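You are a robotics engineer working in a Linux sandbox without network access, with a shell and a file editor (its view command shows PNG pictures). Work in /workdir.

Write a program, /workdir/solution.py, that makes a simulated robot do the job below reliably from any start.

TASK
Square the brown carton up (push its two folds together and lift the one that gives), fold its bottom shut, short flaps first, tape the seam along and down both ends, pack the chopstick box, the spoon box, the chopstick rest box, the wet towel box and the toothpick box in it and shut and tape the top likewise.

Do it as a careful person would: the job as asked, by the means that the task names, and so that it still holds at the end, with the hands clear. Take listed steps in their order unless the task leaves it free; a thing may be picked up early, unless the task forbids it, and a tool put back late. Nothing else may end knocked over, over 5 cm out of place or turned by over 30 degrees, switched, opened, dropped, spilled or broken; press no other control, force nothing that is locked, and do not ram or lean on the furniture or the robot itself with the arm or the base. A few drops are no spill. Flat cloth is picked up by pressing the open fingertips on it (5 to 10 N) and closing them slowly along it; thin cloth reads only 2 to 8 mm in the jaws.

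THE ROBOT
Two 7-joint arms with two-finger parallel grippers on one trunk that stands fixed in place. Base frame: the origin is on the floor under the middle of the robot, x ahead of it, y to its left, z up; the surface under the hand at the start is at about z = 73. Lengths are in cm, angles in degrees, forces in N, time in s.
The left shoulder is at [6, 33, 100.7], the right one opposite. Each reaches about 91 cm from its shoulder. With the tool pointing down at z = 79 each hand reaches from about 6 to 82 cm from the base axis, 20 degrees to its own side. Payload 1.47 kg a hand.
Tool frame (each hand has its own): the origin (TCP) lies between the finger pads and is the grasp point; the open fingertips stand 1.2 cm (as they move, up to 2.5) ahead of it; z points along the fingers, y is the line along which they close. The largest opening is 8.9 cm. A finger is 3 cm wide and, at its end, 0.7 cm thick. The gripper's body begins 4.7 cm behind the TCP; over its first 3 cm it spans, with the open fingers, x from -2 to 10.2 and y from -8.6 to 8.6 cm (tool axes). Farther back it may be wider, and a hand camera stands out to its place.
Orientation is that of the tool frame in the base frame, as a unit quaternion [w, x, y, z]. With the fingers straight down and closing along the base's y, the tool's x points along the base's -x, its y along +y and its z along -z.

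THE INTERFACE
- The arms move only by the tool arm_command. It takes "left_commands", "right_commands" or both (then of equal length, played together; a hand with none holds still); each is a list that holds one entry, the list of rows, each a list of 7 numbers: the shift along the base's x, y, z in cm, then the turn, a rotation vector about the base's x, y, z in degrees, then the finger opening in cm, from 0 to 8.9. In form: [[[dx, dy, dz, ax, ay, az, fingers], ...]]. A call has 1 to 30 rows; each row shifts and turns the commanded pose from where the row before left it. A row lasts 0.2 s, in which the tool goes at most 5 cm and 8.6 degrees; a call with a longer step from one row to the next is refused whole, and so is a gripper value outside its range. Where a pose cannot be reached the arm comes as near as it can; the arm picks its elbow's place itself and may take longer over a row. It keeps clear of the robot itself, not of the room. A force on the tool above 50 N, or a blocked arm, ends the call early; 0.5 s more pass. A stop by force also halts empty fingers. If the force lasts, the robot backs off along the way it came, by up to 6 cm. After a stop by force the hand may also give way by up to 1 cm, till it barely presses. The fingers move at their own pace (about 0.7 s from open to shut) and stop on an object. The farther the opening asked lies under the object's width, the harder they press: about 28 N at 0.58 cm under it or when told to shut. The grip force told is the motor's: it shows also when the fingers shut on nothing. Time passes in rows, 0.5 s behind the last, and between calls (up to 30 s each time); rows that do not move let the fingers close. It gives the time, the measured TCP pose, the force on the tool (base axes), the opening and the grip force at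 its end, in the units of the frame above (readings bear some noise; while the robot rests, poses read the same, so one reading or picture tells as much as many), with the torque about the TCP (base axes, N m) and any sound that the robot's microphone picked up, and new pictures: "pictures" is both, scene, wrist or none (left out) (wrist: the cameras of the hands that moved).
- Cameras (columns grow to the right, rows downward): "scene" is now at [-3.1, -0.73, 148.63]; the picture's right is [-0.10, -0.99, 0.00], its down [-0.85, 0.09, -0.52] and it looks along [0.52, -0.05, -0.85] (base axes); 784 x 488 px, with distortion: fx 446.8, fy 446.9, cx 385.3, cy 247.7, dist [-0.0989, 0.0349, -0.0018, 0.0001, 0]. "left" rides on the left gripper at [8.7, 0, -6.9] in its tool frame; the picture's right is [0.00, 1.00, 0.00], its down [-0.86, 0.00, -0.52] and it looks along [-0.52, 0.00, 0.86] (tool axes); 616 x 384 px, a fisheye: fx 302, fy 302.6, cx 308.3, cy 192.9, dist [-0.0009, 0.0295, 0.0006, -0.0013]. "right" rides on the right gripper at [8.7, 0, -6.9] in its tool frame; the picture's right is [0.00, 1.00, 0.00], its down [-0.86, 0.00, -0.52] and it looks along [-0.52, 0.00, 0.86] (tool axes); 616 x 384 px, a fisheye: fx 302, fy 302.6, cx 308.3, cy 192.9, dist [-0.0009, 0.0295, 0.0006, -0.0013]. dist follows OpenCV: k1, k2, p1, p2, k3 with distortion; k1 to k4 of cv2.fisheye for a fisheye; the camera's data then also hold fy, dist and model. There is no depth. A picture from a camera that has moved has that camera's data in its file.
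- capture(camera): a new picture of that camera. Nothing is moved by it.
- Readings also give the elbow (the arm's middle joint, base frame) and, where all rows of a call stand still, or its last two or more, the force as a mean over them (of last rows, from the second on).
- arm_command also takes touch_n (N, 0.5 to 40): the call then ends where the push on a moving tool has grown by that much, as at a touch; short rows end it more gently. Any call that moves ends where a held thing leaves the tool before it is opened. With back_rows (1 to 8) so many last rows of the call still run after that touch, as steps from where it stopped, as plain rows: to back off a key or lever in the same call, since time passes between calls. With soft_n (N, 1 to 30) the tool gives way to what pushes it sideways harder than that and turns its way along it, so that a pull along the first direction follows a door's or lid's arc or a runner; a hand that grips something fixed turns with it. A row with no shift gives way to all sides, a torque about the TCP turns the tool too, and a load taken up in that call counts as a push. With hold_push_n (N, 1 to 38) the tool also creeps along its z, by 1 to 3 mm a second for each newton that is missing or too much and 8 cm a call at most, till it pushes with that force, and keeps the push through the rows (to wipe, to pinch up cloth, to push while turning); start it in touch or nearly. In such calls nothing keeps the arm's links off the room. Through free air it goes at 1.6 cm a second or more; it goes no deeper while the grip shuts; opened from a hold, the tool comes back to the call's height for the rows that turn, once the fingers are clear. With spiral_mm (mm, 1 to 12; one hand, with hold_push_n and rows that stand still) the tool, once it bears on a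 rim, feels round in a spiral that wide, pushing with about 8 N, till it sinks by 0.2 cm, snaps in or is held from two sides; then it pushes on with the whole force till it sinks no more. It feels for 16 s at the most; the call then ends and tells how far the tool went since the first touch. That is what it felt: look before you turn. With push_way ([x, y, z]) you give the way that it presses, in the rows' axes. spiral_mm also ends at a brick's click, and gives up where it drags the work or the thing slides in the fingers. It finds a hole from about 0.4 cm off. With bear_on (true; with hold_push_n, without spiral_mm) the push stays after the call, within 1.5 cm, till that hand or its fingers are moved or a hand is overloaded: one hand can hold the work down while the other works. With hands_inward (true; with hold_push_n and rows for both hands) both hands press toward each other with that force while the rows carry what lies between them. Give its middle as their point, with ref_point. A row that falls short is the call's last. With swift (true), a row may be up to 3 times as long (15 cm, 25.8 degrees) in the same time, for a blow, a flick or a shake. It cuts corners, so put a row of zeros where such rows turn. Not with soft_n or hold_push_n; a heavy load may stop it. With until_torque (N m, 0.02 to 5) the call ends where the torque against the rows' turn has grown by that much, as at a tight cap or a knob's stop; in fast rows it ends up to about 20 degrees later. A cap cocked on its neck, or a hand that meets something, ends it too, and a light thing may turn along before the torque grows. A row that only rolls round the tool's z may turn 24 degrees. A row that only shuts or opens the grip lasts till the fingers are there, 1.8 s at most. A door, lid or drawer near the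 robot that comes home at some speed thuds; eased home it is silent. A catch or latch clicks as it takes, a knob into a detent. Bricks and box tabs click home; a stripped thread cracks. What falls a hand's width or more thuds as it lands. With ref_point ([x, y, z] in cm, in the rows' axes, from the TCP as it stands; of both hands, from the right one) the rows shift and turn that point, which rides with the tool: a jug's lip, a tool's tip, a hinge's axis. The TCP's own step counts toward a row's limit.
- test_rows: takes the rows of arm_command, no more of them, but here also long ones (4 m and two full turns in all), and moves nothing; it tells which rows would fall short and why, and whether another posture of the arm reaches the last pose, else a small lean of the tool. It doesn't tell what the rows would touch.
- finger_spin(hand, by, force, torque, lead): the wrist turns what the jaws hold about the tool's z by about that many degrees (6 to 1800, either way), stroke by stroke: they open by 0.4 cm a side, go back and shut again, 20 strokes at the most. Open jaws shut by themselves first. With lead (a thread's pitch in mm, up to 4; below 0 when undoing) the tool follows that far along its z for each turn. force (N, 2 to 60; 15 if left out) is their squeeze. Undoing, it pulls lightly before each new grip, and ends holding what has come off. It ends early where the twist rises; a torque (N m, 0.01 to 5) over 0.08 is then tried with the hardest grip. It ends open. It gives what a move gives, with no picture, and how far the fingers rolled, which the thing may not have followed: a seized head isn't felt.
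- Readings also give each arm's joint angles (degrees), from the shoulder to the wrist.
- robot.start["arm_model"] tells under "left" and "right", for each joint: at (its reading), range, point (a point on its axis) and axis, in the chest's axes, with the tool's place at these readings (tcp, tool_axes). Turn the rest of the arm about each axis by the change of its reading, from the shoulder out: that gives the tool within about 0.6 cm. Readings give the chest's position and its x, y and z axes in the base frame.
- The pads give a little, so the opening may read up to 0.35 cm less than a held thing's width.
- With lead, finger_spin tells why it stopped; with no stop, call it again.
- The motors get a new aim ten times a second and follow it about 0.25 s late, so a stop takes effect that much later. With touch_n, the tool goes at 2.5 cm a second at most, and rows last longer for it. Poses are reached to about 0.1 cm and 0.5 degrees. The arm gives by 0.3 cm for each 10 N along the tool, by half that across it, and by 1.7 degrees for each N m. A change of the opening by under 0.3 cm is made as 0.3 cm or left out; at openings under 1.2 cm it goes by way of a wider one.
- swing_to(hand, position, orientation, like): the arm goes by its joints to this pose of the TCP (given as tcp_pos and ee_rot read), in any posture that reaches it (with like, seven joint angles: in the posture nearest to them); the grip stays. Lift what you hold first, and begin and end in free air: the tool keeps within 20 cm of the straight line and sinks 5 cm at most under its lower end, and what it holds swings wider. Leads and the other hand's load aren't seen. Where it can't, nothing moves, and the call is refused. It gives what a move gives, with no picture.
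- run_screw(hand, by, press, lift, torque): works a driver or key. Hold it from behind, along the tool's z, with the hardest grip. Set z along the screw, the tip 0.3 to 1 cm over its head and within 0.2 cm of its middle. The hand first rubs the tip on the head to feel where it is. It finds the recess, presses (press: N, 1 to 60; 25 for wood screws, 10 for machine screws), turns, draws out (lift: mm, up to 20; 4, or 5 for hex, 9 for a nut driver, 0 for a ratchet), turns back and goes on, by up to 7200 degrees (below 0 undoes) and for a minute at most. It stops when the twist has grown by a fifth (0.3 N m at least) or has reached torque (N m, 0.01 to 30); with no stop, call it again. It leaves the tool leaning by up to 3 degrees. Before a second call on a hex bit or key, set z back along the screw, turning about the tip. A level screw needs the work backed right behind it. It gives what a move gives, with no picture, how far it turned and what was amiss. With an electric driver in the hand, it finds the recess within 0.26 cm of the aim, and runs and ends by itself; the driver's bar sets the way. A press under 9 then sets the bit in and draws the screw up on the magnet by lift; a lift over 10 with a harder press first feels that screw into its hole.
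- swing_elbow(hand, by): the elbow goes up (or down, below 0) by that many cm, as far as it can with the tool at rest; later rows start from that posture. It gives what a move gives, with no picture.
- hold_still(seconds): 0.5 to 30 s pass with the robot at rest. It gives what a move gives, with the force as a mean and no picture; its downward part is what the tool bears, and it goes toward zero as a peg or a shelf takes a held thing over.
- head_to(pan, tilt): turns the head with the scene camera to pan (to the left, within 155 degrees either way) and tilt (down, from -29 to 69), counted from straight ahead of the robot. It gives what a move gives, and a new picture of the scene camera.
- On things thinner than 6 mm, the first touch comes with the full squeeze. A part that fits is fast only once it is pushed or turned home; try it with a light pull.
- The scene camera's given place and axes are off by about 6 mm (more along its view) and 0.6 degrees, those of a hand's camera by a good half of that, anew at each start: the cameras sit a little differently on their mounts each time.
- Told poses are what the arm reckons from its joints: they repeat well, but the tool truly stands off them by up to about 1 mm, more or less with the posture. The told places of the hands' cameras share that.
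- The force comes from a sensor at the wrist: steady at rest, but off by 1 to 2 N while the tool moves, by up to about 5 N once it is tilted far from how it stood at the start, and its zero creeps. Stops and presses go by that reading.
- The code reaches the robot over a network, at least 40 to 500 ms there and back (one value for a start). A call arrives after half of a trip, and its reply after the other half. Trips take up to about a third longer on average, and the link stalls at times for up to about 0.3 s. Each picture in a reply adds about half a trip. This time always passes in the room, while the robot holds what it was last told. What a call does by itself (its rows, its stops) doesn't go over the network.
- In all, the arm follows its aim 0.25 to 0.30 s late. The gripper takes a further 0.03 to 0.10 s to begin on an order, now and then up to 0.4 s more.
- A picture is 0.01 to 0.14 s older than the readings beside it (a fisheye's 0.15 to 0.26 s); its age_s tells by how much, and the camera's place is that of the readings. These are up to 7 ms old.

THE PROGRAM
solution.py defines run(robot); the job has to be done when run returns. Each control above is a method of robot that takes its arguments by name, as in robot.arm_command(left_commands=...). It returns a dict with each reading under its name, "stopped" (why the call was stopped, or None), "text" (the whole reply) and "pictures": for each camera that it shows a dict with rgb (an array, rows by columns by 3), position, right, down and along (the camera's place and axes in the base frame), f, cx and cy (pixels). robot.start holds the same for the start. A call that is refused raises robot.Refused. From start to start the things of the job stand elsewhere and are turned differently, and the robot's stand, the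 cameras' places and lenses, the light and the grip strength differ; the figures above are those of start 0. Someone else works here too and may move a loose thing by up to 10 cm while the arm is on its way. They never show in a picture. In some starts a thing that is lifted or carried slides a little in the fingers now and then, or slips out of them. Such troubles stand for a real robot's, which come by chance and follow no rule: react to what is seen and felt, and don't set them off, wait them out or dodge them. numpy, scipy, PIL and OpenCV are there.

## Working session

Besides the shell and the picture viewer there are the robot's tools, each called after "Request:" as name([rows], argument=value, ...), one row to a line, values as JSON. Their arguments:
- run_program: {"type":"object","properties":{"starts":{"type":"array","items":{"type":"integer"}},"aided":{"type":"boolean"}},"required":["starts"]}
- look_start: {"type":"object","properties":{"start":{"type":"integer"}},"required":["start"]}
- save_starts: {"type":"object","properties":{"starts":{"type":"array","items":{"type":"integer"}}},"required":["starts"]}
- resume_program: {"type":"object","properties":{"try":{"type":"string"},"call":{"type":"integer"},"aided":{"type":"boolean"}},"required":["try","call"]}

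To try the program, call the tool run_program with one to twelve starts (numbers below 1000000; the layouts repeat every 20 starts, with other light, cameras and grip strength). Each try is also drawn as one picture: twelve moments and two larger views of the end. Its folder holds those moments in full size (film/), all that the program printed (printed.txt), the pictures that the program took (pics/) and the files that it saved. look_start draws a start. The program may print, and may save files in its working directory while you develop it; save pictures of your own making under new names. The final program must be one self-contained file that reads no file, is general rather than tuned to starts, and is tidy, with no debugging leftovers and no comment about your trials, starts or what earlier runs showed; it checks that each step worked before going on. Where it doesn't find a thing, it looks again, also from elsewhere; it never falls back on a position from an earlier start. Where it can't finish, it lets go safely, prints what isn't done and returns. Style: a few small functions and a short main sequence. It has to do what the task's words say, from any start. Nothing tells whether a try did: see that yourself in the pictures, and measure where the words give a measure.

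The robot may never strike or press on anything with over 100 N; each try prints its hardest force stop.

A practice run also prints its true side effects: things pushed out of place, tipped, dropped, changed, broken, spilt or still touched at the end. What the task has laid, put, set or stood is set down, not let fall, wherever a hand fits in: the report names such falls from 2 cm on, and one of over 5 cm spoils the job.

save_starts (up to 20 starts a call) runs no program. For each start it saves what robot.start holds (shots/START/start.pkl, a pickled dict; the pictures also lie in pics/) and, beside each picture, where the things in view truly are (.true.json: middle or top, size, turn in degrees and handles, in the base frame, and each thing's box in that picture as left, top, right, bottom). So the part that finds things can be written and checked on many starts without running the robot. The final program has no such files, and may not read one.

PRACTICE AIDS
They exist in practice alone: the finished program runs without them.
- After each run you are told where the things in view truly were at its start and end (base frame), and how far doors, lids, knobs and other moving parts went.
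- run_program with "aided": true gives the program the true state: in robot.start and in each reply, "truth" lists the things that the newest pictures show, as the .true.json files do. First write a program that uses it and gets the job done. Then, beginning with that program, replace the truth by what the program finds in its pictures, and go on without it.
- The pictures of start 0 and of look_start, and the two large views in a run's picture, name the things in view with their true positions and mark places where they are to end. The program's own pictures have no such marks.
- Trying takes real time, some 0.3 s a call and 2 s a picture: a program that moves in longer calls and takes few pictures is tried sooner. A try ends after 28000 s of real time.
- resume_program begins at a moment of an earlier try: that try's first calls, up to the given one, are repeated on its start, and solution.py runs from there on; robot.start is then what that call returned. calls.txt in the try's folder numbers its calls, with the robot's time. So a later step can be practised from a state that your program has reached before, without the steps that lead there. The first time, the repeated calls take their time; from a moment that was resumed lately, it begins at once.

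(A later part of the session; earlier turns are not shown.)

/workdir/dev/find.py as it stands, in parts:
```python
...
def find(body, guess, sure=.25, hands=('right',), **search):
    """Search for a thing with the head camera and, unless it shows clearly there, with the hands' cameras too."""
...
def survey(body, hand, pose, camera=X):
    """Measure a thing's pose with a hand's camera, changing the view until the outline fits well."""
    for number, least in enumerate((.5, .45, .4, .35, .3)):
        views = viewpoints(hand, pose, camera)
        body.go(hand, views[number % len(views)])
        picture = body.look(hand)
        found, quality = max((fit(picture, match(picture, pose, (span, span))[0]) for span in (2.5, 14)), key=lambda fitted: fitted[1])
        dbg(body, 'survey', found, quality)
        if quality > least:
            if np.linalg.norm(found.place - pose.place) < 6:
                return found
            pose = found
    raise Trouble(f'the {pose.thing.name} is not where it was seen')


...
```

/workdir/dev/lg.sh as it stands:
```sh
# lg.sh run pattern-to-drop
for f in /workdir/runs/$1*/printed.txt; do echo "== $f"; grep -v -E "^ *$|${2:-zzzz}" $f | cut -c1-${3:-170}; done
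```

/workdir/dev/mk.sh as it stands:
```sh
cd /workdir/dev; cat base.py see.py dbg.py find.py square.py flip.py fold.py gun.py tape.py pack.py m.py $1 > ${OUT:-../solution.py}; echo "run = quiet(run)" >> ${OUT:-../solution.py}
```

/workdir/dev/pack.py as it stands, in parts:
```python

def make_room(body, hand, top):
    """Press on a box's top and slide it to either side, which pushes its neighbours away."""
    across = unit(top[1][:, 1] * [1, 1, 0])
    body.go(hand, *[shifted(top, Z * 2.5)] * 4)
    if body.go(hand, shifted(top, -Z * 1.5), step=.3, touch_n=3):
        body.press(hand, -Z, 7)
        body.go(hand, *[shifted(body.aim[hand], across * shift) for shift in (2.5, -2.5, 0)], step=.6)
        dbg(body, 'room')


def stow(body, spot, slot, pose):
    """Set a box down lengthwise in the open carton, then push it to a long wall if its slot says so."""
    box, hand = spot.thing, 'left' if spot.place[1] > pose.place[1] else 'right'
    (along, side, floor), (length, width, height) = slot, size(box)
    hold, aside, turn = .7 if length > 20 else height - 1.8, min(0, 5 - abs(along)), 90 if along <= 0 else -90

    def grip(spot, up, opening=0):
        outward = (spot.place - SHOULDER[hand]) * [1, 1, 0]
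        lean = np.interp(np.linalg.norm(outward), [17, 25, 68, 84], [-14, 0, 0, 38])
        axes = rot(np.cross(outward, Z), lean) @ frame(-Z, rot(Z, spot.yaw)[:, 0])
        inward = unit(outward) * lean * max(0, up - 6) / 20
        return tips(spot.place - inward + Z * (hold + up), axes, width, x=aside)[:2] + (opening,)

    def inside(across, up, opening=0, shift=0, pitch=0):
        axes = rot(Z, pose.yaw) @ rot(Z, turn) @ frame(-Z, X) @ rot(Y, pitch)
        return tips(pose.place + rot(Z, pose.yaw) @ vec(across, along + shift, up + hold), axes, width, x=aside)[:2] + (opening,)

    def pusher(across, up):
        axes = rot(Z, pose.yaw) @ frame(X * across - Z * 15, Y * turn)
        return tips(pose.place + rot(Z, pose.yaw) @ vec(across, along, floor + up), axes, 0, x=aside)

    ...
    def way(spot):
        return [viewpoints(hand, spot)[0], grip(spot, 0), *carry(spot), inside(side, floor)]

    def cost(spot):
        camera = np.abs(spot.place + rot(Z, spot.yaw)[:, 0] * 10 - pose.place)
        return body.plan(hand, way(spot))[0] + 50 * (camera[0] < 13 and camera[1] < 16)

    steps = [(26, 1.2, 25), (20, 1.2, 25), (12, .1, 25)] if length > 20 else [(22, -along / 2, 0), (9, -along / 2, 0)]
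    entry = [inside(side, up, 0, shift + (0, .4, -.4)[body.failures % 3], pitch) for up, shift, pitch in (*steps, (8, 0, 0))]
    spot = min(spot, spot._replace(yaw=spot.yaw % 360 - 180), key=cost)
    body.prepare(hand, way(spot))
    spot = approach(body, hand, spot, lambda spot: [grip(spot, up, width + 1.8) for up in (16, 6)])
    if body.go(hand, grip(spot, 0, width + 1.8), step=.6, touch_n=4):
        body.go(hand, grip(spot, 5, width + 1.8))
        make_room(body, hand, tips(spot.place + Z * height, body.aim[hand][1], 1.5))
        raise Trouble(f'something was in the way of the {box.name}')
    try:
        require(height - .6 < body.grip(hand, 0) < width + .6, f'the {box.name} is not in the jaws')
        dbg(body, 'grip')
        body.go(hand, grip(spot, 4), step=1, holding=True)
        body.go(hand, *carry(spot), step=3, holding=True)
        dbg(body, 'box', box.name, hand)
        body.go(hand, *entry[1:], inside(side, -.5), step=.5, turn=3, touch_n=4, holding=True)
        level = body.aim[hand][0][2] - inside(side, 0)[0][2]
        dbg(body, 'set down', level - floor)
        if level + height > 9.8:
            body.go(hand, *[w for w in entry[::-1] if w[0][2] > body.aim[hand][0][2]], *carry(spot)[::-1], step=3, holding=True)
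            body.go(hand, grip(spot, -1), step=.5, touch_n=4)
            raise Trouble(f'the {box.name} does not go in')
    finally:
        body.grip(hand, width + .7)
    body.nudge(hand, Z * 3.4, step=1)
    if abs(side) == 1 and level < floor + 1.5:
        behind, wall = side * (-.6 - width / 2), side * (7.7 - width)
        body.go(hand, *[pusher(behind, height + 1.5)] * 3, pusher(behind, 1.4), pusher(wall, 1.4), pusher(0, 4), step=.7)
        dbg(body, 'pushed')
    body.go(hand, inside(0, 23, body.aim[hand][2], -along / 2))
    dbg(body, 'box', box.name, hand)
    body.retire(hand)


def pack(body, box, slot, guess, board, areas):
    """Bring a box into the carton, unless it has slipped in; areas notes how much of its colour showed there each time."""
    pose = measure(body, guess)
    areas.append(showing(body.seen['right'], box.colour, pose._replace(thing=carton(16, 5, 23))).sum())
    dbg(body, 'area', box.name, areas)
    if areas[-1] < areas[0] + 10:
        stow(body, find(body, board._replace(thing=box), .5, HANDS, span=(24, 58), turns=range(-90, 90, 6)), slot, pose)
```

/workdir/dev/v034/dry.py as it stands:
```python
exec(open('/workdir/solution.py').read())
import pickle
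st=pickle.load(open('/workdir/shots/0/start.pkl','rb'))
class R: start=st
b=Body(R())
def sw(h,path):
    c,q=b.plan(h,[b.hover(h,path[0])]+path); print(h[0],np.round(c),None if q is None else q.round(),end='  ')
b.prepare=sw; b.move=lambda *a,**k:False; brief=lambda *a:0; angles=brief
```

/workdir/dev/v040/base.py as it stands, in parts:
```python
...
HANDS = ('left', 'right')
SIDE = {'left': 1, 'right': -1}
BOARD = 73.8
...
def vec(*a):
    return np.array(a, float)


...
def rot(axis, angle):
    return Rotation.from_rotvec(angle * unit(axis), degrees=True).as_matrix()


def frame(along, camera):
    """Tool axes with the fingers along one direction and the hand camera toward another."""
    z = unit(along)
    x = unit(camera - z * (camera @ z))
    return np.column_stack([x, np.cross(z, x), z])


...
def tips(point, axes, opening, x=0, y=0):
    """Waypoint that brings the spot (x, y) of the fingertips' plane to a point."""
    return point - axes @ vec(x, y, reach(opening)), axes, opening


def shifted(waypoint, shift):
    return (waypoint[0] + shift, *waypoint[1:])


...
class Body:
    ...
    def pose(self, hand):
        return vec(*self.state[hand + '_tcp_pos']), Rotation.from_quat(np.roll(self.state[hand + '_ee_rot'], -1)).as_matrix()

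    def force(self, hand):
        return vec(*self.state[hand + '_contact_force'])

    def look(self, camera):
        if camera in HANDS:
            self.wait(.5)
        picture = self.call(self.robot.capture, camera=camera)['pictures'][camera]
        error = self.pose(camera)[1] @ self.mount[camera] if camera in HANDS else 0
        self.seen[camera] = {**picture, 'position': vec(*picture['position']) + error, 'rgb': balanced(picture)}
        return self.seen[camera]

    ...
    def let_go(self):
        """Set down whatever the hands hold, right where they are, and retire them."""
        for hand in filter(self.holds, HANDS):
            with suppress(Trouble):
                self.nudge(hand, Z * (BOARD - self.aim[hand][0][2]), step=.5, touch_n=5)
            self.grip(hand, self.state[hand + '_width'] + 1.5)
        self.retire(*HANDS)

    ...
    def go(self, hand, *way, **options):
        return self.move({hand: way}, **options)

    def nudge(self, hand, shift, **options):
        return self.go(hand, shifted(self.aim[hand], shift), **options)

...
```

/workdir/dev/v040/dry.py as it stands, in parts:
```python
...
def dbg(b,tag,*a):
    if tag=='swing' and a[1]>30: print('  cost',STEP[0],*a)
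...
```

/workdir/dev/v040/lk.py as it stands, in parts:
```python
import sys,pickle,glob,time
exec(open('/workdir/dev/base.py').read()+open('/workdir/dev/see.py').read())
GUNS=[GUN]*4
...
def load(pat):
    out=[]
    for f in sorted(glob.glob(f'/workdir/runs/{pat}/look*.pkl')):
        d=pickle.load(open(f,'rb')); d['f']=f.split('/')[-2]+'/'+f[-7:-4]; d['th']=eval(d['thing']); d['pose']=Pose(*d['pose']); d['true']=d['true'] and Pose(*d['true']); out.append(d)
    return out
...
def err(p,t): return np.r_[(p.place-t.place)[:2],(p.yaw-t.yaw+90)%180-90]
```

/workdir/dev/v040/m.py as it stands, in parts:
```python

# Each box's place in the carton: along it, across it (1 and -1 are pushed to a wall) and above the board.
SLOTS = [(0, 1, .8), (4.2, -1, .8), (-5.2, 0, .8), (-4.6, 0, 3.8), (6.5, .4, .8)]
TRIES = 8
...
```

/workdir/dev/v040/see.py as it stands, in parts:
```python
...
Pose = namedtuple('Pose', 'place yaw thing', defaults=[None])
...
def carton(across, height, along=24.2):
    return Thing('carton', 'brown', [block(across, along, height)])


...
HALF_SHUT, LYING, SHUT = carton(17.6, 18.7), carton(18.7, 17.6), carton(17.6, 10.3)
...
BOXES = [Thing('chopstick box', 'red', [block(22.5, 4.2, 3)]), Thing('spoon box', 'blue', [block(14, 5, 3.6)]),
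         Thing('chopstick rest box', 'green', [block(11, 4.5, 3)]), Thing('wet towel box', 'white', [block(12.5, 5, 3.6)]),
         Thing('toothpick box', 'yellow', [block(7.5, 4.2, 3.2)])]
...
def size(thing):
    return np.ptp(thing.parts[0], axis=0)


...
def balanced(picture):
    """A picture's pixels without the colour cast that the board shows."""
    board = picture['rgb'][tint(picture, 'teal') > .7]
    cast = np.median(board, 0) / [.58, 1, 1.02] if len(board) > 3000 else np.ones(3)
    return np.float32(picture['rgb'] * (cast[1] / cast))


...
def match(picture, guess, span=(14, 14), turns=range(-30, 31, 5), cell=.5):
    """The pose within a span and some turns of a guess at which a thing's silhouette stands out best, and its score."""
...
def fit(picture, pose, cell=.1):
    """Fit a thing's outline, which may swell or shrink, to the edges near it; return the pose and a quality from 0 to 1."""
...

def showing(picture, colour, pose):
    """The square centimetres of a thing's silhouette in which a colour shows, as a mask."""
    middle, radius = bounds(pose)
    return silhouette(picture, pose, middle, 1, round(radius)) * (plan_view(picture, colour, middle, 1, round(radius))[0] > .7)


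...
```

Request:
resume_program(try="042_start45", call=273, aided=true)

```text
start 45: the program ran to its end; ended at 597 s after 4 calls; force stops 0; side effects: ware chopsticks is still touched; picture: runs/043_start45/film.png
truly, at the start (base frame, cm): brown carton middle [44.4, 13.0, 74.0], turned -89.0 degrees; chopstick box middle [49.6, -40.1, 75.3], turned 171.0 degrees; brown carton inside top [39.9, 12.9, 82.6], turned -89.0 degrees; spoon box middle [32.6, 35.7, 75.6], turned -87.0 degrees; chopstick rest box middle [41.5, 42.2, 75.3], turned -94.0 degrees; wet towel box middle [48.6, 36.0, 75.6], turned -88.0 degrees; toothpick box middle [57.7, 40.7, 75.4], turned 3.0 degrees; brown carton back wall middle [44.8, -4.0, 75.0], turned to 178.0 degrees (shut 90.0, open 0.0); brown carton back top flap middle [54.1, -3.8, 75.0], turned to 0.0 degrees (shut 90.0, open 0.0); teal prep board middle [45.1, 3.5, 73.4], turned -89.0 degrees; brown carton back bottom flap middle [35.4, -4.2, 75.0], turned to 0.0 degrees (shut 90.0, open 0.0); brown carton front top flap middle [53.8, 13.2, 74.0], turned to 0.0 degrees (shut 90.0, open 0.0); brown carton left wall middle [44.3, 16.5, 74.7], turned to 2.0 degrees (shut 90.0, open 0.0); brown carton left top flap middle [53.3, 16.7, 74.7], turned to 0.0 degrees (shut 90.0, open 0.0); brown carton front bottom flap middle [35.0, 12.8, 74.0], turned to 0.0 degrees (shut 90.0, open 0.0); brown carton left bottom flap middle [35.3, 16.3, 74.7], turned to 0.0 degrees (shut 90.0, open 0.0)
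truly, at the end (base frame, cm): brown carton middle [62.4, 0.0, 79.0], turned -89.0 degrees; chopstick box middle [55.6, -0.1, 87.1], turned -90.0 degrees; brown carton inside top [53.7, -0.2, 74.6], turned -89.0 degrees; spoon box middle [32.6, 35.7, 75.6], turned -87.0 degrees; chopstick rest box middle [41.5, 42.2, 75.3], turned -94.0 degrees; wet towel box middle [48.6, 36.1, 75.6], turned -88.0 degrees; toothpick box middle [57.7, 40.7, 75.4], turned 3.0 degrees; brown carton front top flap middle [62.5, 0.0, 88.4], turned to -1.4 degrees (shut 90.0, open 0.0); brown carton back top flap middle [45.1, -0.4, 88.4], turned to 1.2 degrees (shut 90.0, open 0.0); brown carton right top flap middle [54.0, -12.3, 88.0], turned to 1.4 degrees (shut 90.0, open 0.0); brown carton left top flap middle [53.4, 11.9, 88.0], turned to 1.4 degrees (shut 90.0, open 0.0); brown carton back wall middle [45.0, -0.4, 79.0], turned to 90.1 degrees (shut 90.0, open 0.0); brown carton front bottom flap middle [58.1, -0.1, 74.0], turned to 90.1 degrees (shut 90.0, open 0.0); brown carton right wall middle [54.0, -12.4, 79.0], turned to 89.9 degrees (shut 90.0, open 0.0); brown carton back bottom flap middle [49.4, -0.3, 74.0], turned to 90.1 degrees (shut 90.0, open 0.0); brown carton left wall middle [53.4, 12.0, 79.0], turned to 89.9 degrees (shut 90.0, open 0.0)
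truly, parts that move: brown carton back wall turns from 90 (shut) to 0 (open) degrees: 178 at the start, 45 to 178 on the way, 90.1 at the end; brown carton back top flap turns from 90 (shut) to 0 (open) degrees: 0 at the start, -0.4 to 6.3 on the way, 1.2 at the end; brown carton back bottom flap turns from 90 (shut) to 0 (open) degrees: 0 at the start, 0 to 90.3 on the way, 90.1 at the end; brown carton front top flap turns from 90 (shut) to 0 (open) degrees: 0 at the start, -1.4 to 4.1 on the way, -1.4 at the end; brown carton left wall turns from 90 (shut) to 0 (open) degrees: 2 at the start, 2 to 135 on the way, 89.9 at the end; brown carton left top flap turns from 90 (shut) to 0 (open) degrees: 0 at the start, 0 to 3.7 on the way, 1.4 at the end; brown carton front bottom flap turns from 90 (shut) to 0 (open) degrees: 0 at the start, -0.5 to 90.3 on the way, 90.1 at the end; brown carton left bottom flap turns from 90 (shut) to 0 (open) degrees: 0 at the start, 0 to 96.9 on the way, 89.9 at the end
[55.57, 0.34, 102.64] [-0.153, 0.688, 0.693, 0.153] [-0.1, 0.2, -2.7] [8.1, 15.0, 21.1, 94.9, 19.2, 60.4, -70.4]
t: 595.0
left_tcp_pos: [25.15, 18.35, 121.61]
left_ee_rot: [0.56, 0.701, -0.43, 0.095]
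left_contact_force: [0.7, 0.1, 1.0]
left_torque: [0.12, -0.01, -0.09]
left_width: 2.95
left_finger_force: 0.2
left_joint angles: [37.3, -48.5, -34.2, 132.6, 44.2, 98.6, -43.9]
left_elbow: [-7.38, 46.89, 123.4]
right_tcp_pos: [55.59, -0.68, 89.09]
right_ee_rot: [-0.151, 0.689, 0.693, 0.153]
right_contact_force: [-0.7, 0.5, -0.5]
right_torque: [-0.11, -0.17, 0.0]
right_width: 4.2
right_finger_force: 24.7
right_joint angles: [7.7, 22.1, 21.5, 108.1, 21.4, 41.5, -78.4]
right_elbow: [21.08, -29.0, 126.01]
right joints allow a turn about the tool's z of: [270.0, -150.0]
chest position: [0.0, -0.0, 100.7]
chest a
[('chopstick box', [55.6, 0.0, 87.5], -90.0, 25)]
stopped in row 2 (right hand): the force on the tool changed by as much as was asked; the commanded pose now lies on the row's line, as far along as the tool got [55.57, -0.71, 88.65] [-0.131, 0.694, 0.695, 0.133] [-0.5, 0.1, -2.6] [-0.01, -0.07, -0.04]
```

```bash
cd /workdir && python3 - <<'EOF'
p='/workdir/dev/pack.py'; s=open(p).read()
a=s.index("def make_room"); b=s.index("def stow")
s=s[:a]+'''def straddle(body, hand, grip, width):
    """Lower the jaws round a box, narrower and a little to either side if they meet something; tell whether they got down."""
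    place, axes, _ = grip
    for spare, aside in ((1.8, 0), (.8, 0), (.8, .4), (.8, -.4)):
        down = place + axes[:, 1] * aside, axes, width + spare
        body.go(hand, *[shifted(down, Z * (body.aim[hand][0][2] + .5 - place[2]))] * 3)
        dbg(body, 'straddle', spare, aside)
        if not body.go(hand, down, step=.6, touch_n=4):
            return True
    return False


def make_room(body, hand, spot, pose):
    """Push a box lengthwise away from its neighbours, if possible toward the free place beside the carton."""
    along, axes = rot(Z, spot.yaw)[:, 0], body.aim[hand][1]
    for way in sorted((along, -along), key=lambda way: way @ (spot.place - pose.place - Y * 26 * SIDE[hand])):
        behind = tips(spot.place - way * (size(spot.thing)[0] / 2 + 2.5) + Z * 1.2, axes, 0)
        body.nudge(hand, Z * 5)
        if not body.go(hand, *[shifted(behind, Z * 5)] * 3, behind, step=.6, touch_n=4):
            body.nudge(hand, way * 7, step=.6, touch_n=10)
            dbg(body, 'room')
            return


'''+s[b:]
s=s.replace("(along, side, floor), (length","(along, across, floor, wall), (length")
s=s.replace("""    def inside(across, up, opening=0, shift=0, pitch=0):""","""    def inside(up, opening=0, shift=0, pitch=0):""")
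s=s.replace("""    def pusher(across, up):
        axes = rot(Z, pose.yaw) @ frame(X * across - Z * 15, Y * turn)
        return tips(pose.place + rot(Z, pose.yaw) @ vec(across, along, floor + up), axes, 0, x=aside)""","""    def pusher(out, up):
        axes = rot(Z, pose.yaw) @ frame(X * out - Z * 15, Y * turn)
        return tips(pose.place + rot(Z, pose.yaw) @ vec(out, along, floor + up), axes, 0, x=aside)""")
s=s.replace("inside(side, up, 0, shift + (0, .4, -.4)[body.failures % 3], pitch)","inside(up, 0, shift, pitch)")
s=s.replace("inside(side, ","inside(").replace("inside(0, 23,","inside(23,")
s=s.replace("""    if body.go(hand, grip(spot, 0, width + 1.8), step=.6, touch_n=4):
        body.go(hand, grip(spot, 5, width + 1.8))
        make_room(body, hand, tips(spot.place + Z * height, body.aim[hand][1], 1.5))
""","""    if not straddle(body, hand, grip(spot, 0), width):
        make_room(body, hand, spot, pose)
""")
s=s.replace("for up in (16, 6)])","for up in (16, 5.5)])")
s=s.replace("""    if abs(side) == 1 and level < floor + 1.5:
        behind, wall = side * (-.6 - width / 2), side * (7.7 - width)
        body.go(hand, *[pusher(behind, height + 1.5)] * 3, pusher(behind, 1.4), pusher(wall, 1.4), pusher(0, 4), step=.7)
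""","""    if wall and level < floor + 1.5:
        behind, end = across - wall * (1.5 + width / 2), wall * (7.7 - width)
        body.go(hand, *[pusher(behind, height + 1.5)] * 3, pusher(behind, 1.4), pusher(end, 1.4), pusher(0, 4), step=.7)
""")
open(p,'w').write(s)
p='/workdir/dev/m.py'; s=open(p).read()
s=s.replace("""# Each box's place in the carton: along it, across it (1 and -1 are pushed to a wall) and above the board.
SLOTS = [(0, 1, .8), (4.2, -1, .8), (-5.2, 0, .8), (-4.6, 0, 3.8), (6.5, .4, .8)]""","""# Where each box is set down (along the carton, across it and above the board) and the long wall it is then pushed to, if any.
SLOTS = [(0, .2, .8, 1), (4.2, -.9, .8, -1), (-5.2, 0, .8, 0), (-4.6, 0, 3.8, 0), (6.5, .4, .8, 0)]""")
open(p,'w').write(s)
p='/workdir/dev/find.py'; s=open(p).read()
s=s.replace("""        body.go(hand, views[number % len(views)])
        picture = body.look(hand)
        found, quality = max((fit(picture, match(picture, pose, (span, span))[0]) for span in (2.5, 14)), key=lambda fitted: fitted[1])
""","""        body.go(hand, views[(number + body.failures // 2) % len(views)])
        found, quality = locate(body.look(hand), pose)
""")
open(p,'w').write(s)
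p='/workdir/dev/see.py'; s=open(p).read()
s=s.replace("""def showing(picture""","""def locate(picture, guess):
    \"\"\"The best fit of a thing's outline, searched for just short of a guess, just beyond it and widely round it.\"\"\"
    starts = [match(picture, guess._replace(place=guess.place + X * off), span)[0] for off, span in ((-2, (2, 3)), (2, (2, 3)), (0, (14, 14)))]
    return max((fit(picture, start) for start in starts), key=lambda fitted: fitted[1])


def showing(picture""")
open(p,'w').write(s)
EOF
cat > /tmp/sv.py <<'EOF'
exec(open('/workdir/dev/lk.py').read())
for pat in sys.argv[1:]:
    L=load(pat); t0=time.time(); n=0; guess=None
    for d in L:
        if d['tag']=='find': guess=d['pose']
        if d['tag']!='survey' or d['thing']=='GUN' or guess is None: continue
        pic=d['picture']; pic['rgb']=balanced(pic); n+=1
        g=guess._replace(thing=d['th'],yaw=d['pose'].yaw+(guess.yaw-d['pose'].yaw+90)%180-90)
        p,q=locate(pic,g); e=err(p,d['pose'])
        if np.abs(e[:2]).max()>.3: print(d['f'],d['thing'],'old',d['pose'].place[:2],round(float(d['q']),2),'new',p.place[:2],round(float(q),2))
    print(pat,n,round((time.time()-t0)/n,2))
EOF
(timeout 560 python3 /tmp/sv.py '042_start4*' '042_start7*' > /tmp/a.txt 2>&1 &  timeout 560 python3 /tmp/sv.py '042_start6*' > /tmp/b.txt 2>&1; wait); cat /tmp/a.txt /tmp/b.txt | cut -c1-130 | head -50
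```

```text
042_start45/009 FLAT old [44.5  5.3] 0.56 new [44.5  4.2] 0.63
042_start45/013 STANDING old [56.7 -0.2] 0.23 new [53.2 -0.1] 0.5
042_start45/032 HALF_SHUT old [57.9  0.2] 0.32 new [53.5  0.1] 0.85
042_start45/033 HALF_SHUT old [54.5  0.1] 0.54 new [54.   0.1] 0.58
042_start45/037 HALF_SHUT old [58.1  0.2] 0.27 new [53.5  0.1] 0.84
042_start45/044 HALF_SHUT old [58.4  0.1] 0.29 new [53.7 -0. ] 0.83
042_start45/045 HALF_SHUT old [54.5  0. ] 0.55 new [54.2  0. ] 0.57
042_start45/052 HALF_SHUT old [58.1  0.1] 0.35 new [53.6 -0. ] 0.83
042_start45/053 HALF_SHUT old [54.6  0. ] 0.54 new [54.2  0. ] 0.57
042_start45/057 BOXES[0] old [ 49.8 -39.6] 0.71 new [ 42.  -25.6] 0.19
042_start45/060 HALF_SHUT old [58.2  0.1] 0.31 new [53.7 -0. ] 0.82
042_start45/061 HALF_SHUT old [54.7 -0. ] 0.54 new [54. -0.] 0.57
042_start45/068 HALF_SHUT old [58.2  0.1] 0.29 new [53.7 -0. ] 0.84
042_start45/069 HALF_SHUT old [54.6  0. ] 0.53 new [54.2  0. ] 0.57
042_start45/076 HALF_SHUT old [58.4  0.1] 0.28 new [53.7 -0. ] 0.83
042_start45/077 HALF_SHUT old [54.6  0. ] 0.55 new [54.2  0. ] 0.57
042_start45/084 HALF_SHUT old [58.2  0.1] 0.3 new [53.7 -0. ] 0.83
042_start45/085 HALF_SHUT old [54.6 -0. ] 0.54 new [54.2 -0. ] 0.57
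042_start4* 61 0.7
042_start7* 56 0.57
042_start60/100 BOXES[2] old [42.  32.8] 0.36 new [ 44.5 -25. ] 0.0
042_start60/101 BOXES[2] old [41.8 32.8] 0.89 new [ 41.1 -15.3] 0.06
042_start6* 231 0.6
```

```bash
cd /workdir && cat > dev/x_room.py <<'EOF'


def calibrate(body, gun):
    return gun
_straddle = straddle
def straddle(body, hand, grip, width):
    print('straddle ->', _straddle(body, hand, grip, width), body.pose(hand)[0] - grip[0], body.force(hand))
    return False
def trial(body, box, slot, pose, board):
    try:
        stow(body, find(body, board._replace(thing=box), .5, HANDS, span=(24, 58), turns=range(-90, 90, 6)), slot, pose)
    except Trouble as t:
        print(t); body.let_go(); dbg(body, 'angles')
def steps(board, home):
    place = np.clip(vec(53, 0, BOARD), board.place - [7, 6, 0], board.place + [7.5, 5, 0])
    return [('x', trial, BOXES[i], SLOTS[i], Pose(place + Y * 12, 0, HALF_SHUT), board) for i in (2, 3)]
EOF
sh dev/mk.sh x_room.py; cd dev; timeout 400 python3 dry.py 0 1 6 8 2>&1 | grep -v '^ *$' | cut -c1-150 | head -20
```

```text
layout 0
The carton is packed and taped.
   13 s
layout 1
The carton is packed and taped.
   13 s
layout 6
The carton is packed and taped.
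   13 s
layout 8
  cost flip TUBE left 32.2 [  49.  -71.  -30.  150.   21.   44. -102.]
  cost flip TUBE right 36.8 [ 63. -80. -36. 150.  -4.  41. -83.]
  ! flip TUBE right ['call:135', 'flip:710'] [ 35.2 -17.3  93.6] [  54.  -76.  -90.  179.  -27.   15. -116.] 0.3 12 2 108.0
  ! flip TUBE right ['call:135', 'flip:712'] [ 35.2 -16.3  90.6] [  62.  -72. -100.  179.  -32.    7. -119.] 0.1 10 2 109.0
  ! seal HALF_SHUT right ['call:135', 'lay_strip:1006'] [ 41.9 -27.2 101.6] [  14.  -55.    2.  179. -155.   37.    6.] 0.4 12 2 122.0
  ! seal HALF_SHUT right ['call:135', 'tape:950'] [ 41.6 -25.5 101.6] [  15.  -54.    7.  179. -147.   38.    4.] 0.1 7 2 122.0
  ! seal HALF_SHUT right ['call:135', 'nudge:242'] [ 41.6 -24.5 101.6] [  17.  -53.    9.  179. -143.   39.    3.] 0.0 4 2 123.0
  ! seal HALF_SHUT right ['call:135', 'roll:940'] [ 41.6 -24.5 102.4] [  17.  -54.    8.  178. -143.   38.    1.] 0.0 2 3 122.0
  cost seal SHUT right 33.6 [  3. -48.   6. 125.   1.  80.   9.]
  ! seal SHUT right ['call:135', 'lay_strip:1006'] [ 41.9 -27.2  93.2] [  -6.  -31.   40.  179. -148.   61.   30.] 3.0 31 2 128.0
```

Request:
run_program(starts=[60,78], aided=true)

```text
start 60: the program ran to its end; ended at 88 s after 51 calls; force stops 0; side effects: none; picture: runs/044_start60/film.png
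truly, at the start (base frame, cm): brown carton middle [43.6, 10.5, 74.0], turned -90.0 degrees; chopstick box middle [47.3, -44.6, 75.3], turned 166.0 degrees; brown carton inside top [39.1, 10.6, 82.6], turned -90.0 degrees; spoon box middle [32.3, 33.6, 75.6], turned -88.0 degrees; chopstick rest box middle [40.3, 33.1, 75.3], turned -93.0 degrees; wet towel box middle [48.4, 36.7, 75.6], turned 74.0 degrees; toothpick box middle [59.9, 30.8, 75.4], turned -14.0 degrees; brown carton back wall middle [43.5, -6.4, 75.0], turned to 178.0 degrees (shut 90.0, open 0.0); brown carton back top flap middle [52.9, -6.5, 75.0], turned to 0.0 degrees (shut 90.0, open 0.0); teal prep board middle [44.1, 1.0, 73.4], turned -90.0 degrees; brown carton back bottom flap middle [34.2, -6.4, 75.0], turned to 0.0 degrees (shut 90.0, open 0.0); brown carton front top flap middle [53.0, 10.5, 74.0], turned to 0.0 degrees (shut 90.0, open 0.0); brown carton left wall middle [43.6, 14.1, 74.7], turned to 2.0 degrees (shut 90.0, open 0.0); brown carton left top flap middle [52.6, 14.0, 74.7], turned to 0.0 degrees (shut 90.0, open 0.0); brown carton front bottom flap middle [34.2, 10.6, 74.0], turned to 0.0 degrees (shut 90.0, open 0.0); brown carton left bottom flap middle [34.6, 14.1, 74.7], turned to 0.0 degrees (shut 90.0, open 0.0)
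truly, at the end (base frame, cm): brown carton middle [43.6, 10.5, 74.0], turned -90.0 degrees; chopstick box middle [47.3, -44.6, 75.3], turned 166.0 degrees; brown carton inside top [39.1, 10.6, 82.6], turned -90.0 degrees; spoon box middle [32.3, 33.6, 75.6], turned -88.0 degrees; chopstick rest box middle [40.6, 39.0, 75.3], turned -92.0 degrees; wet towel box middle [49.9, 42.6, 75.6], turned 75.0 degrees; toothpick box middle [59.9, 30.8, 75.4], turned -14.0 degrees
truly, parts that move: brown carton back wall turns from 90 (shut) to 0 (open) degrees: 178 at the start, 178 to 178 on the way, 178 at the end; brown carton back top flap turns from 90 (shut) to 0 (open) degrees: 0 at the start, 0 to 0 on the way, 0 at the end; brown carton back bottom flap turns from 90 (shut) to 0 (open) degrees: 0 at the start, 0 to 0 on the way, 0 at the end; brown carton front top flap turns from 90 (shut) to 0 (open) degrees: 0 at the start, 0 to 0 on the way, 0 at the end; brown carton left wall turns from 90 (shut) to 0 (open) degrees: 2 at the start, 2 to 2 on the way, 2 at the end; brown carton left top flap turns from 90 (shut) to 0 (open) degrees: 0 at the start, 0 to 0 on the way, 0 at the end; brown carton front bottom flap turns from 90 (shut) to 0 (open) degrees: 0 at the start, 0 to 0 on the way, 0 at the end; brown carton left bottom flap turns from 90 (shut) to 0 (open) degrees: 0 at the start, 0 to 0 on the way, 0 at the end

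start 78: the program ran to its end; ended at 120 s after 60 calls; force stops 0; side effects: none; picture: runs/044_start78/film.png
truly, at the start (base frame, cm): brown carton middle [64.4, 13.6, 74.0], turned -90.0 degrees; chopstick box middle [70.1, -42.5, 75.2], turned 5.0 degrees; brown carton inside top [59.9, 13.7, 82.6], turned -90.0 degrees; spoon box middle [53.3, 36.7, 75.6], turned -88.0 degrees; chopstick rest box middle [61.3, 36.2, 75.3], turned -93.0 degrees; wet towel box middle [69.3, 36.6, 75.6], turned -89.0 degrees; toothpick box middle [77.3, 38.9, 75.4], turned 167.0 degrees; brown carton back bottom flap middle [54.9, -3.3, 75.0], turned to 0.0 degrees (shut 90.0, open 0.0); brown carton right bottom flap middle [55.2, -6.8, 74.3], turned to -0.0 degrees (shut 90.0, open 0.0); brown carton back wall middle [64.3, -3.3, 75.0], turned to 178.0 degrees (shut 90.0, open 0.0); brown carton front bottom flap middle [55.0, 13.7, 74.0], turned to 0.0 degrees (shut 90.0, open 0.0); teal prep board middle [64.8, 4.1, 73.4], turned -90.0 degrees; brown carton left bottom flap middle [55.4, 17.2, 74.7], turned to 0.0 degrees (shut 90.0, open 0.0); brown carton back top flap middle [73.6, -3.4, 75.0], turned to 0.0 degrees (shut 90.0, open 0.0); brown carton left wall middle [64.4, 17.2, 74.7], turned to 2.0 degrees (shut 90.0, open 0.0); red tape gun middle [64.4, -25.3, 76.7], turned 0.0 degrees
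truly, at the end (base frame, cm): brown carton middle [64.4, 13.6, 74.0], turned -90.0 degrees; chopstick box middle [70.1, -42.5, 75.2], turned 5.0 degrees; brown carton inside top [59.9, 13.7, 82.6], turned -90.0 degrees; spoon box middle [53.3, 36.7, 75.6], turned -88.0 degrees; chopstick rest box middle [61.6, 42.2, 75.3], turned -93.0 degrees; wet towel box middle [67.8, 33.1, 75.6], turned -89.0 degrees; toothpick box middle [77.3, 38.9, 75.4], turned 167.0 degrees
truly, parts that move: brown carton back bottom flap turns from 90 (shut) to 0 (open) degrees: 0 at the start, 0 to 0 on the way, 0 at the end; brown carton right bottom flap turns from 90 (shut) to 0 (open) degrees: -0 at the start, -0 to -0 on the way, -0 at the end; brown carton back wall turns from 90 (shut) to 0 (open) degrees: 178 at the start, 178 to 178 on the way, 178 at the end; brown carton front bottom flap turns from 90 (shut) to 0 (open) degrees: 0 at the start, 0 to 0 on the way, 0 at the end; brown carton left bottom flap turns from 90 (shut) to 0 (open) degrees: 0 at the start, 0 to 0 on the way, 0 at the end; brown carton back top flap turns from 90 (shut) to 0 (open) degrees: 0 at the start, 0 to 0 on the way, 0 at the end; brown carton left wall turns from 90 (shut) to 0 (open) degrees: 2 at the start, 2 to 2 on the way, 2 at the end; brown carton left top flap turns from 90 (shut) to 0 (open) degrees: 0 at the start, 0 to 0 on the way, 0 at the end
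```

```bash
cd /workdir && sh dev/lg.sh 044 'swing|find |spot|bare' 130
```

```text
== /workdir/runs/044_start60/printed.txt
   14 survey BOXES[2] [40.6 33. ] 87.3 q 0.40 err [ 0.3 -0.1  0.3]
   17 survey BOXES[2] [40.4 33. ] 88.4 q 0.90 err [ 0.1 -0.1  1.4]
   26 survey BOXES[2] [40.6 33. ] 87.4 q 0.40 err [ 0.3 -0.1  0.4]
   28 survey BOXES[2] [40.5 33. ] 87.2 q 0.87 err [ 0.2 -0.1  0.2]
   34 straddle 1.8 0 l[40.5 33.2 83.4]F[0 0 0]w6.3
   38 straddle 0.8 0 l[40.5 33.3 79.1]F[0 0 0]w5.3
straddle -> True [-0.  0.  0.] [0.  0.1 0.1]
      moved chopstick rest box [40.3, 33.1, 75.3] [40.6, 39.0, 75.3] -92.0 0
   50 room l[40.4 32.  77.5]F[ 0 -1  0]w0.0
something was in the way of the chopstick rest box
   53 angles W - - - B - - - - T - - - - [43.6, 10.5, 74.0] -90.0 0
   65 survey BOXES[3] [48.7 36.7] 74.9 q 0.98 err [ 0.3 -0.   0.9]
   70 straddle 1.8 0 l[48.7 36.7 83.8]F[0 0 0]w6.8
straddle -> True [-0.1 -0.   0. ] [0. 0. 0.]
      moved wet towel box [48.4, 36.7, 75.6] [49.9, 42.6, 75.6] 75.0 0
   84 room l[48.2 35.  77.3]F[ 0 -1  0]w0.0
something was in the way of the wet towel box
   87 angles W - - - B - - - - T - - - - [43.6, 10.5, 74.0] -90.0 0
   87 angles W - - - B - - - - T - - - - [43.6, 10.5, 74.0] -90.0 0
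The carton is packed and taped.
== /workdir/runs/044_start78/printed.txt
   23 survey BOXES[2] [61.6 36.2] 86.6 q 0.46 err [ 0.3  0.  -0.4]
   27 survey BOXES[2] [61.9 36.2] 86.2 q 0.97 err [ 0.6 -0.  -0.8]
   36 survey BOXES[2] [61.6 36.2] 86.4 q 0.43 err [ 0.3  0.  -0.6]
   40 survey BOXES[2] [61.9 36.2] 86.6 q 0.97 err [ 0.6 -0.  -0.4]
      moved wet towel box [69.3, 36.6, 75.6] [67.7, 39.2, 75.6] -89.0 0
   47 straddle 1.8 0 l[62.  36.5 83.3]F[0 0 0]w6.3
   51 straddle 0.8 0 l[61.8 36.3 79.8]F[0 0 0]w5.3
   54 straddle 0.8 0.4 l[62.3 36.4 80.2]F[0 0 0]w5.3
   57 straddle 0.8 -0.4 l[61.5 36.4 80. ]F[0 0 0]w5.3
straddle -> False [-0.4  0.   1.5] [0.2 0.1 0.1]
      moved chopstick rest box [61.3, 36.2, 75.3] [61.6, 42.2, 75.3] -93.0 0
   70 room l[61.7 35.1 77.4]F[ 1 -1  0]w0.0
something was in the way of the chopstick rest box
   74 angles W - - - B - - - - T - - - - [64.4, 13.6, 74.0] -90.0 0
   92 survey BOXES[3] [68.  39.2] 90.6 q 0.98 err [ 0.3  0.  -0.4]
   99 straddle 1.8 0 l[68.  39.1 83.8]F[0 0 0]w6.8
straddle -> True [-0.  -0.1  0. ] [0.4 0.  0.7]
      moved wet towel box [67.7, 39.2, 75.6] [67.8, 33.2, 75.6] -89.0 0
  114 room l[68.  40.9 77.4]F[0 1 0]w0.0
something was in the way of the wet towel box
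  119 angles W - - - B - - - - T - - - - [64.4, 13.6, 74.0] -90.0 0
  119 angles W - - - B - - - - T - - - - [64.4, 13.6, 74.0] -90.0 0
The carton is packed and taped.
```

```bash
cd /workdir && python3 - <<'EOF'
p='/workdir/dev/pack.py'; s=open(p).read()
s=s.replace('''    """Lower the jaws round a box, narrower and a little to either side if they meet something; tell whether they got down."""
    place, axes, _ = grip
    for spare, aside in ((1.8, 0), (.8, 0), (.8, .4), (.8, -.4)):''','''    """Lower the jaws round a box; where they meet a neighbour, spread them against it and try narrower. Tell whether they got down."""
    place, axes, _ = grip
    for spare, aside in ((1.8, 0), (1, 0), (.8, .4), (.8, -.4), (1, 0)):''')
s=s.replace('''            return True
    return False


def make_room''','''            return True
        body.grip(hand, width + 3.6)
    return False


def make_room''')
open(p,'w').write(s)
EOF
sh dev/mk.sh; python3 -c "import ast;ast.parse(open('/workdir/solution.py').read())"
```

```text
(no output)
```

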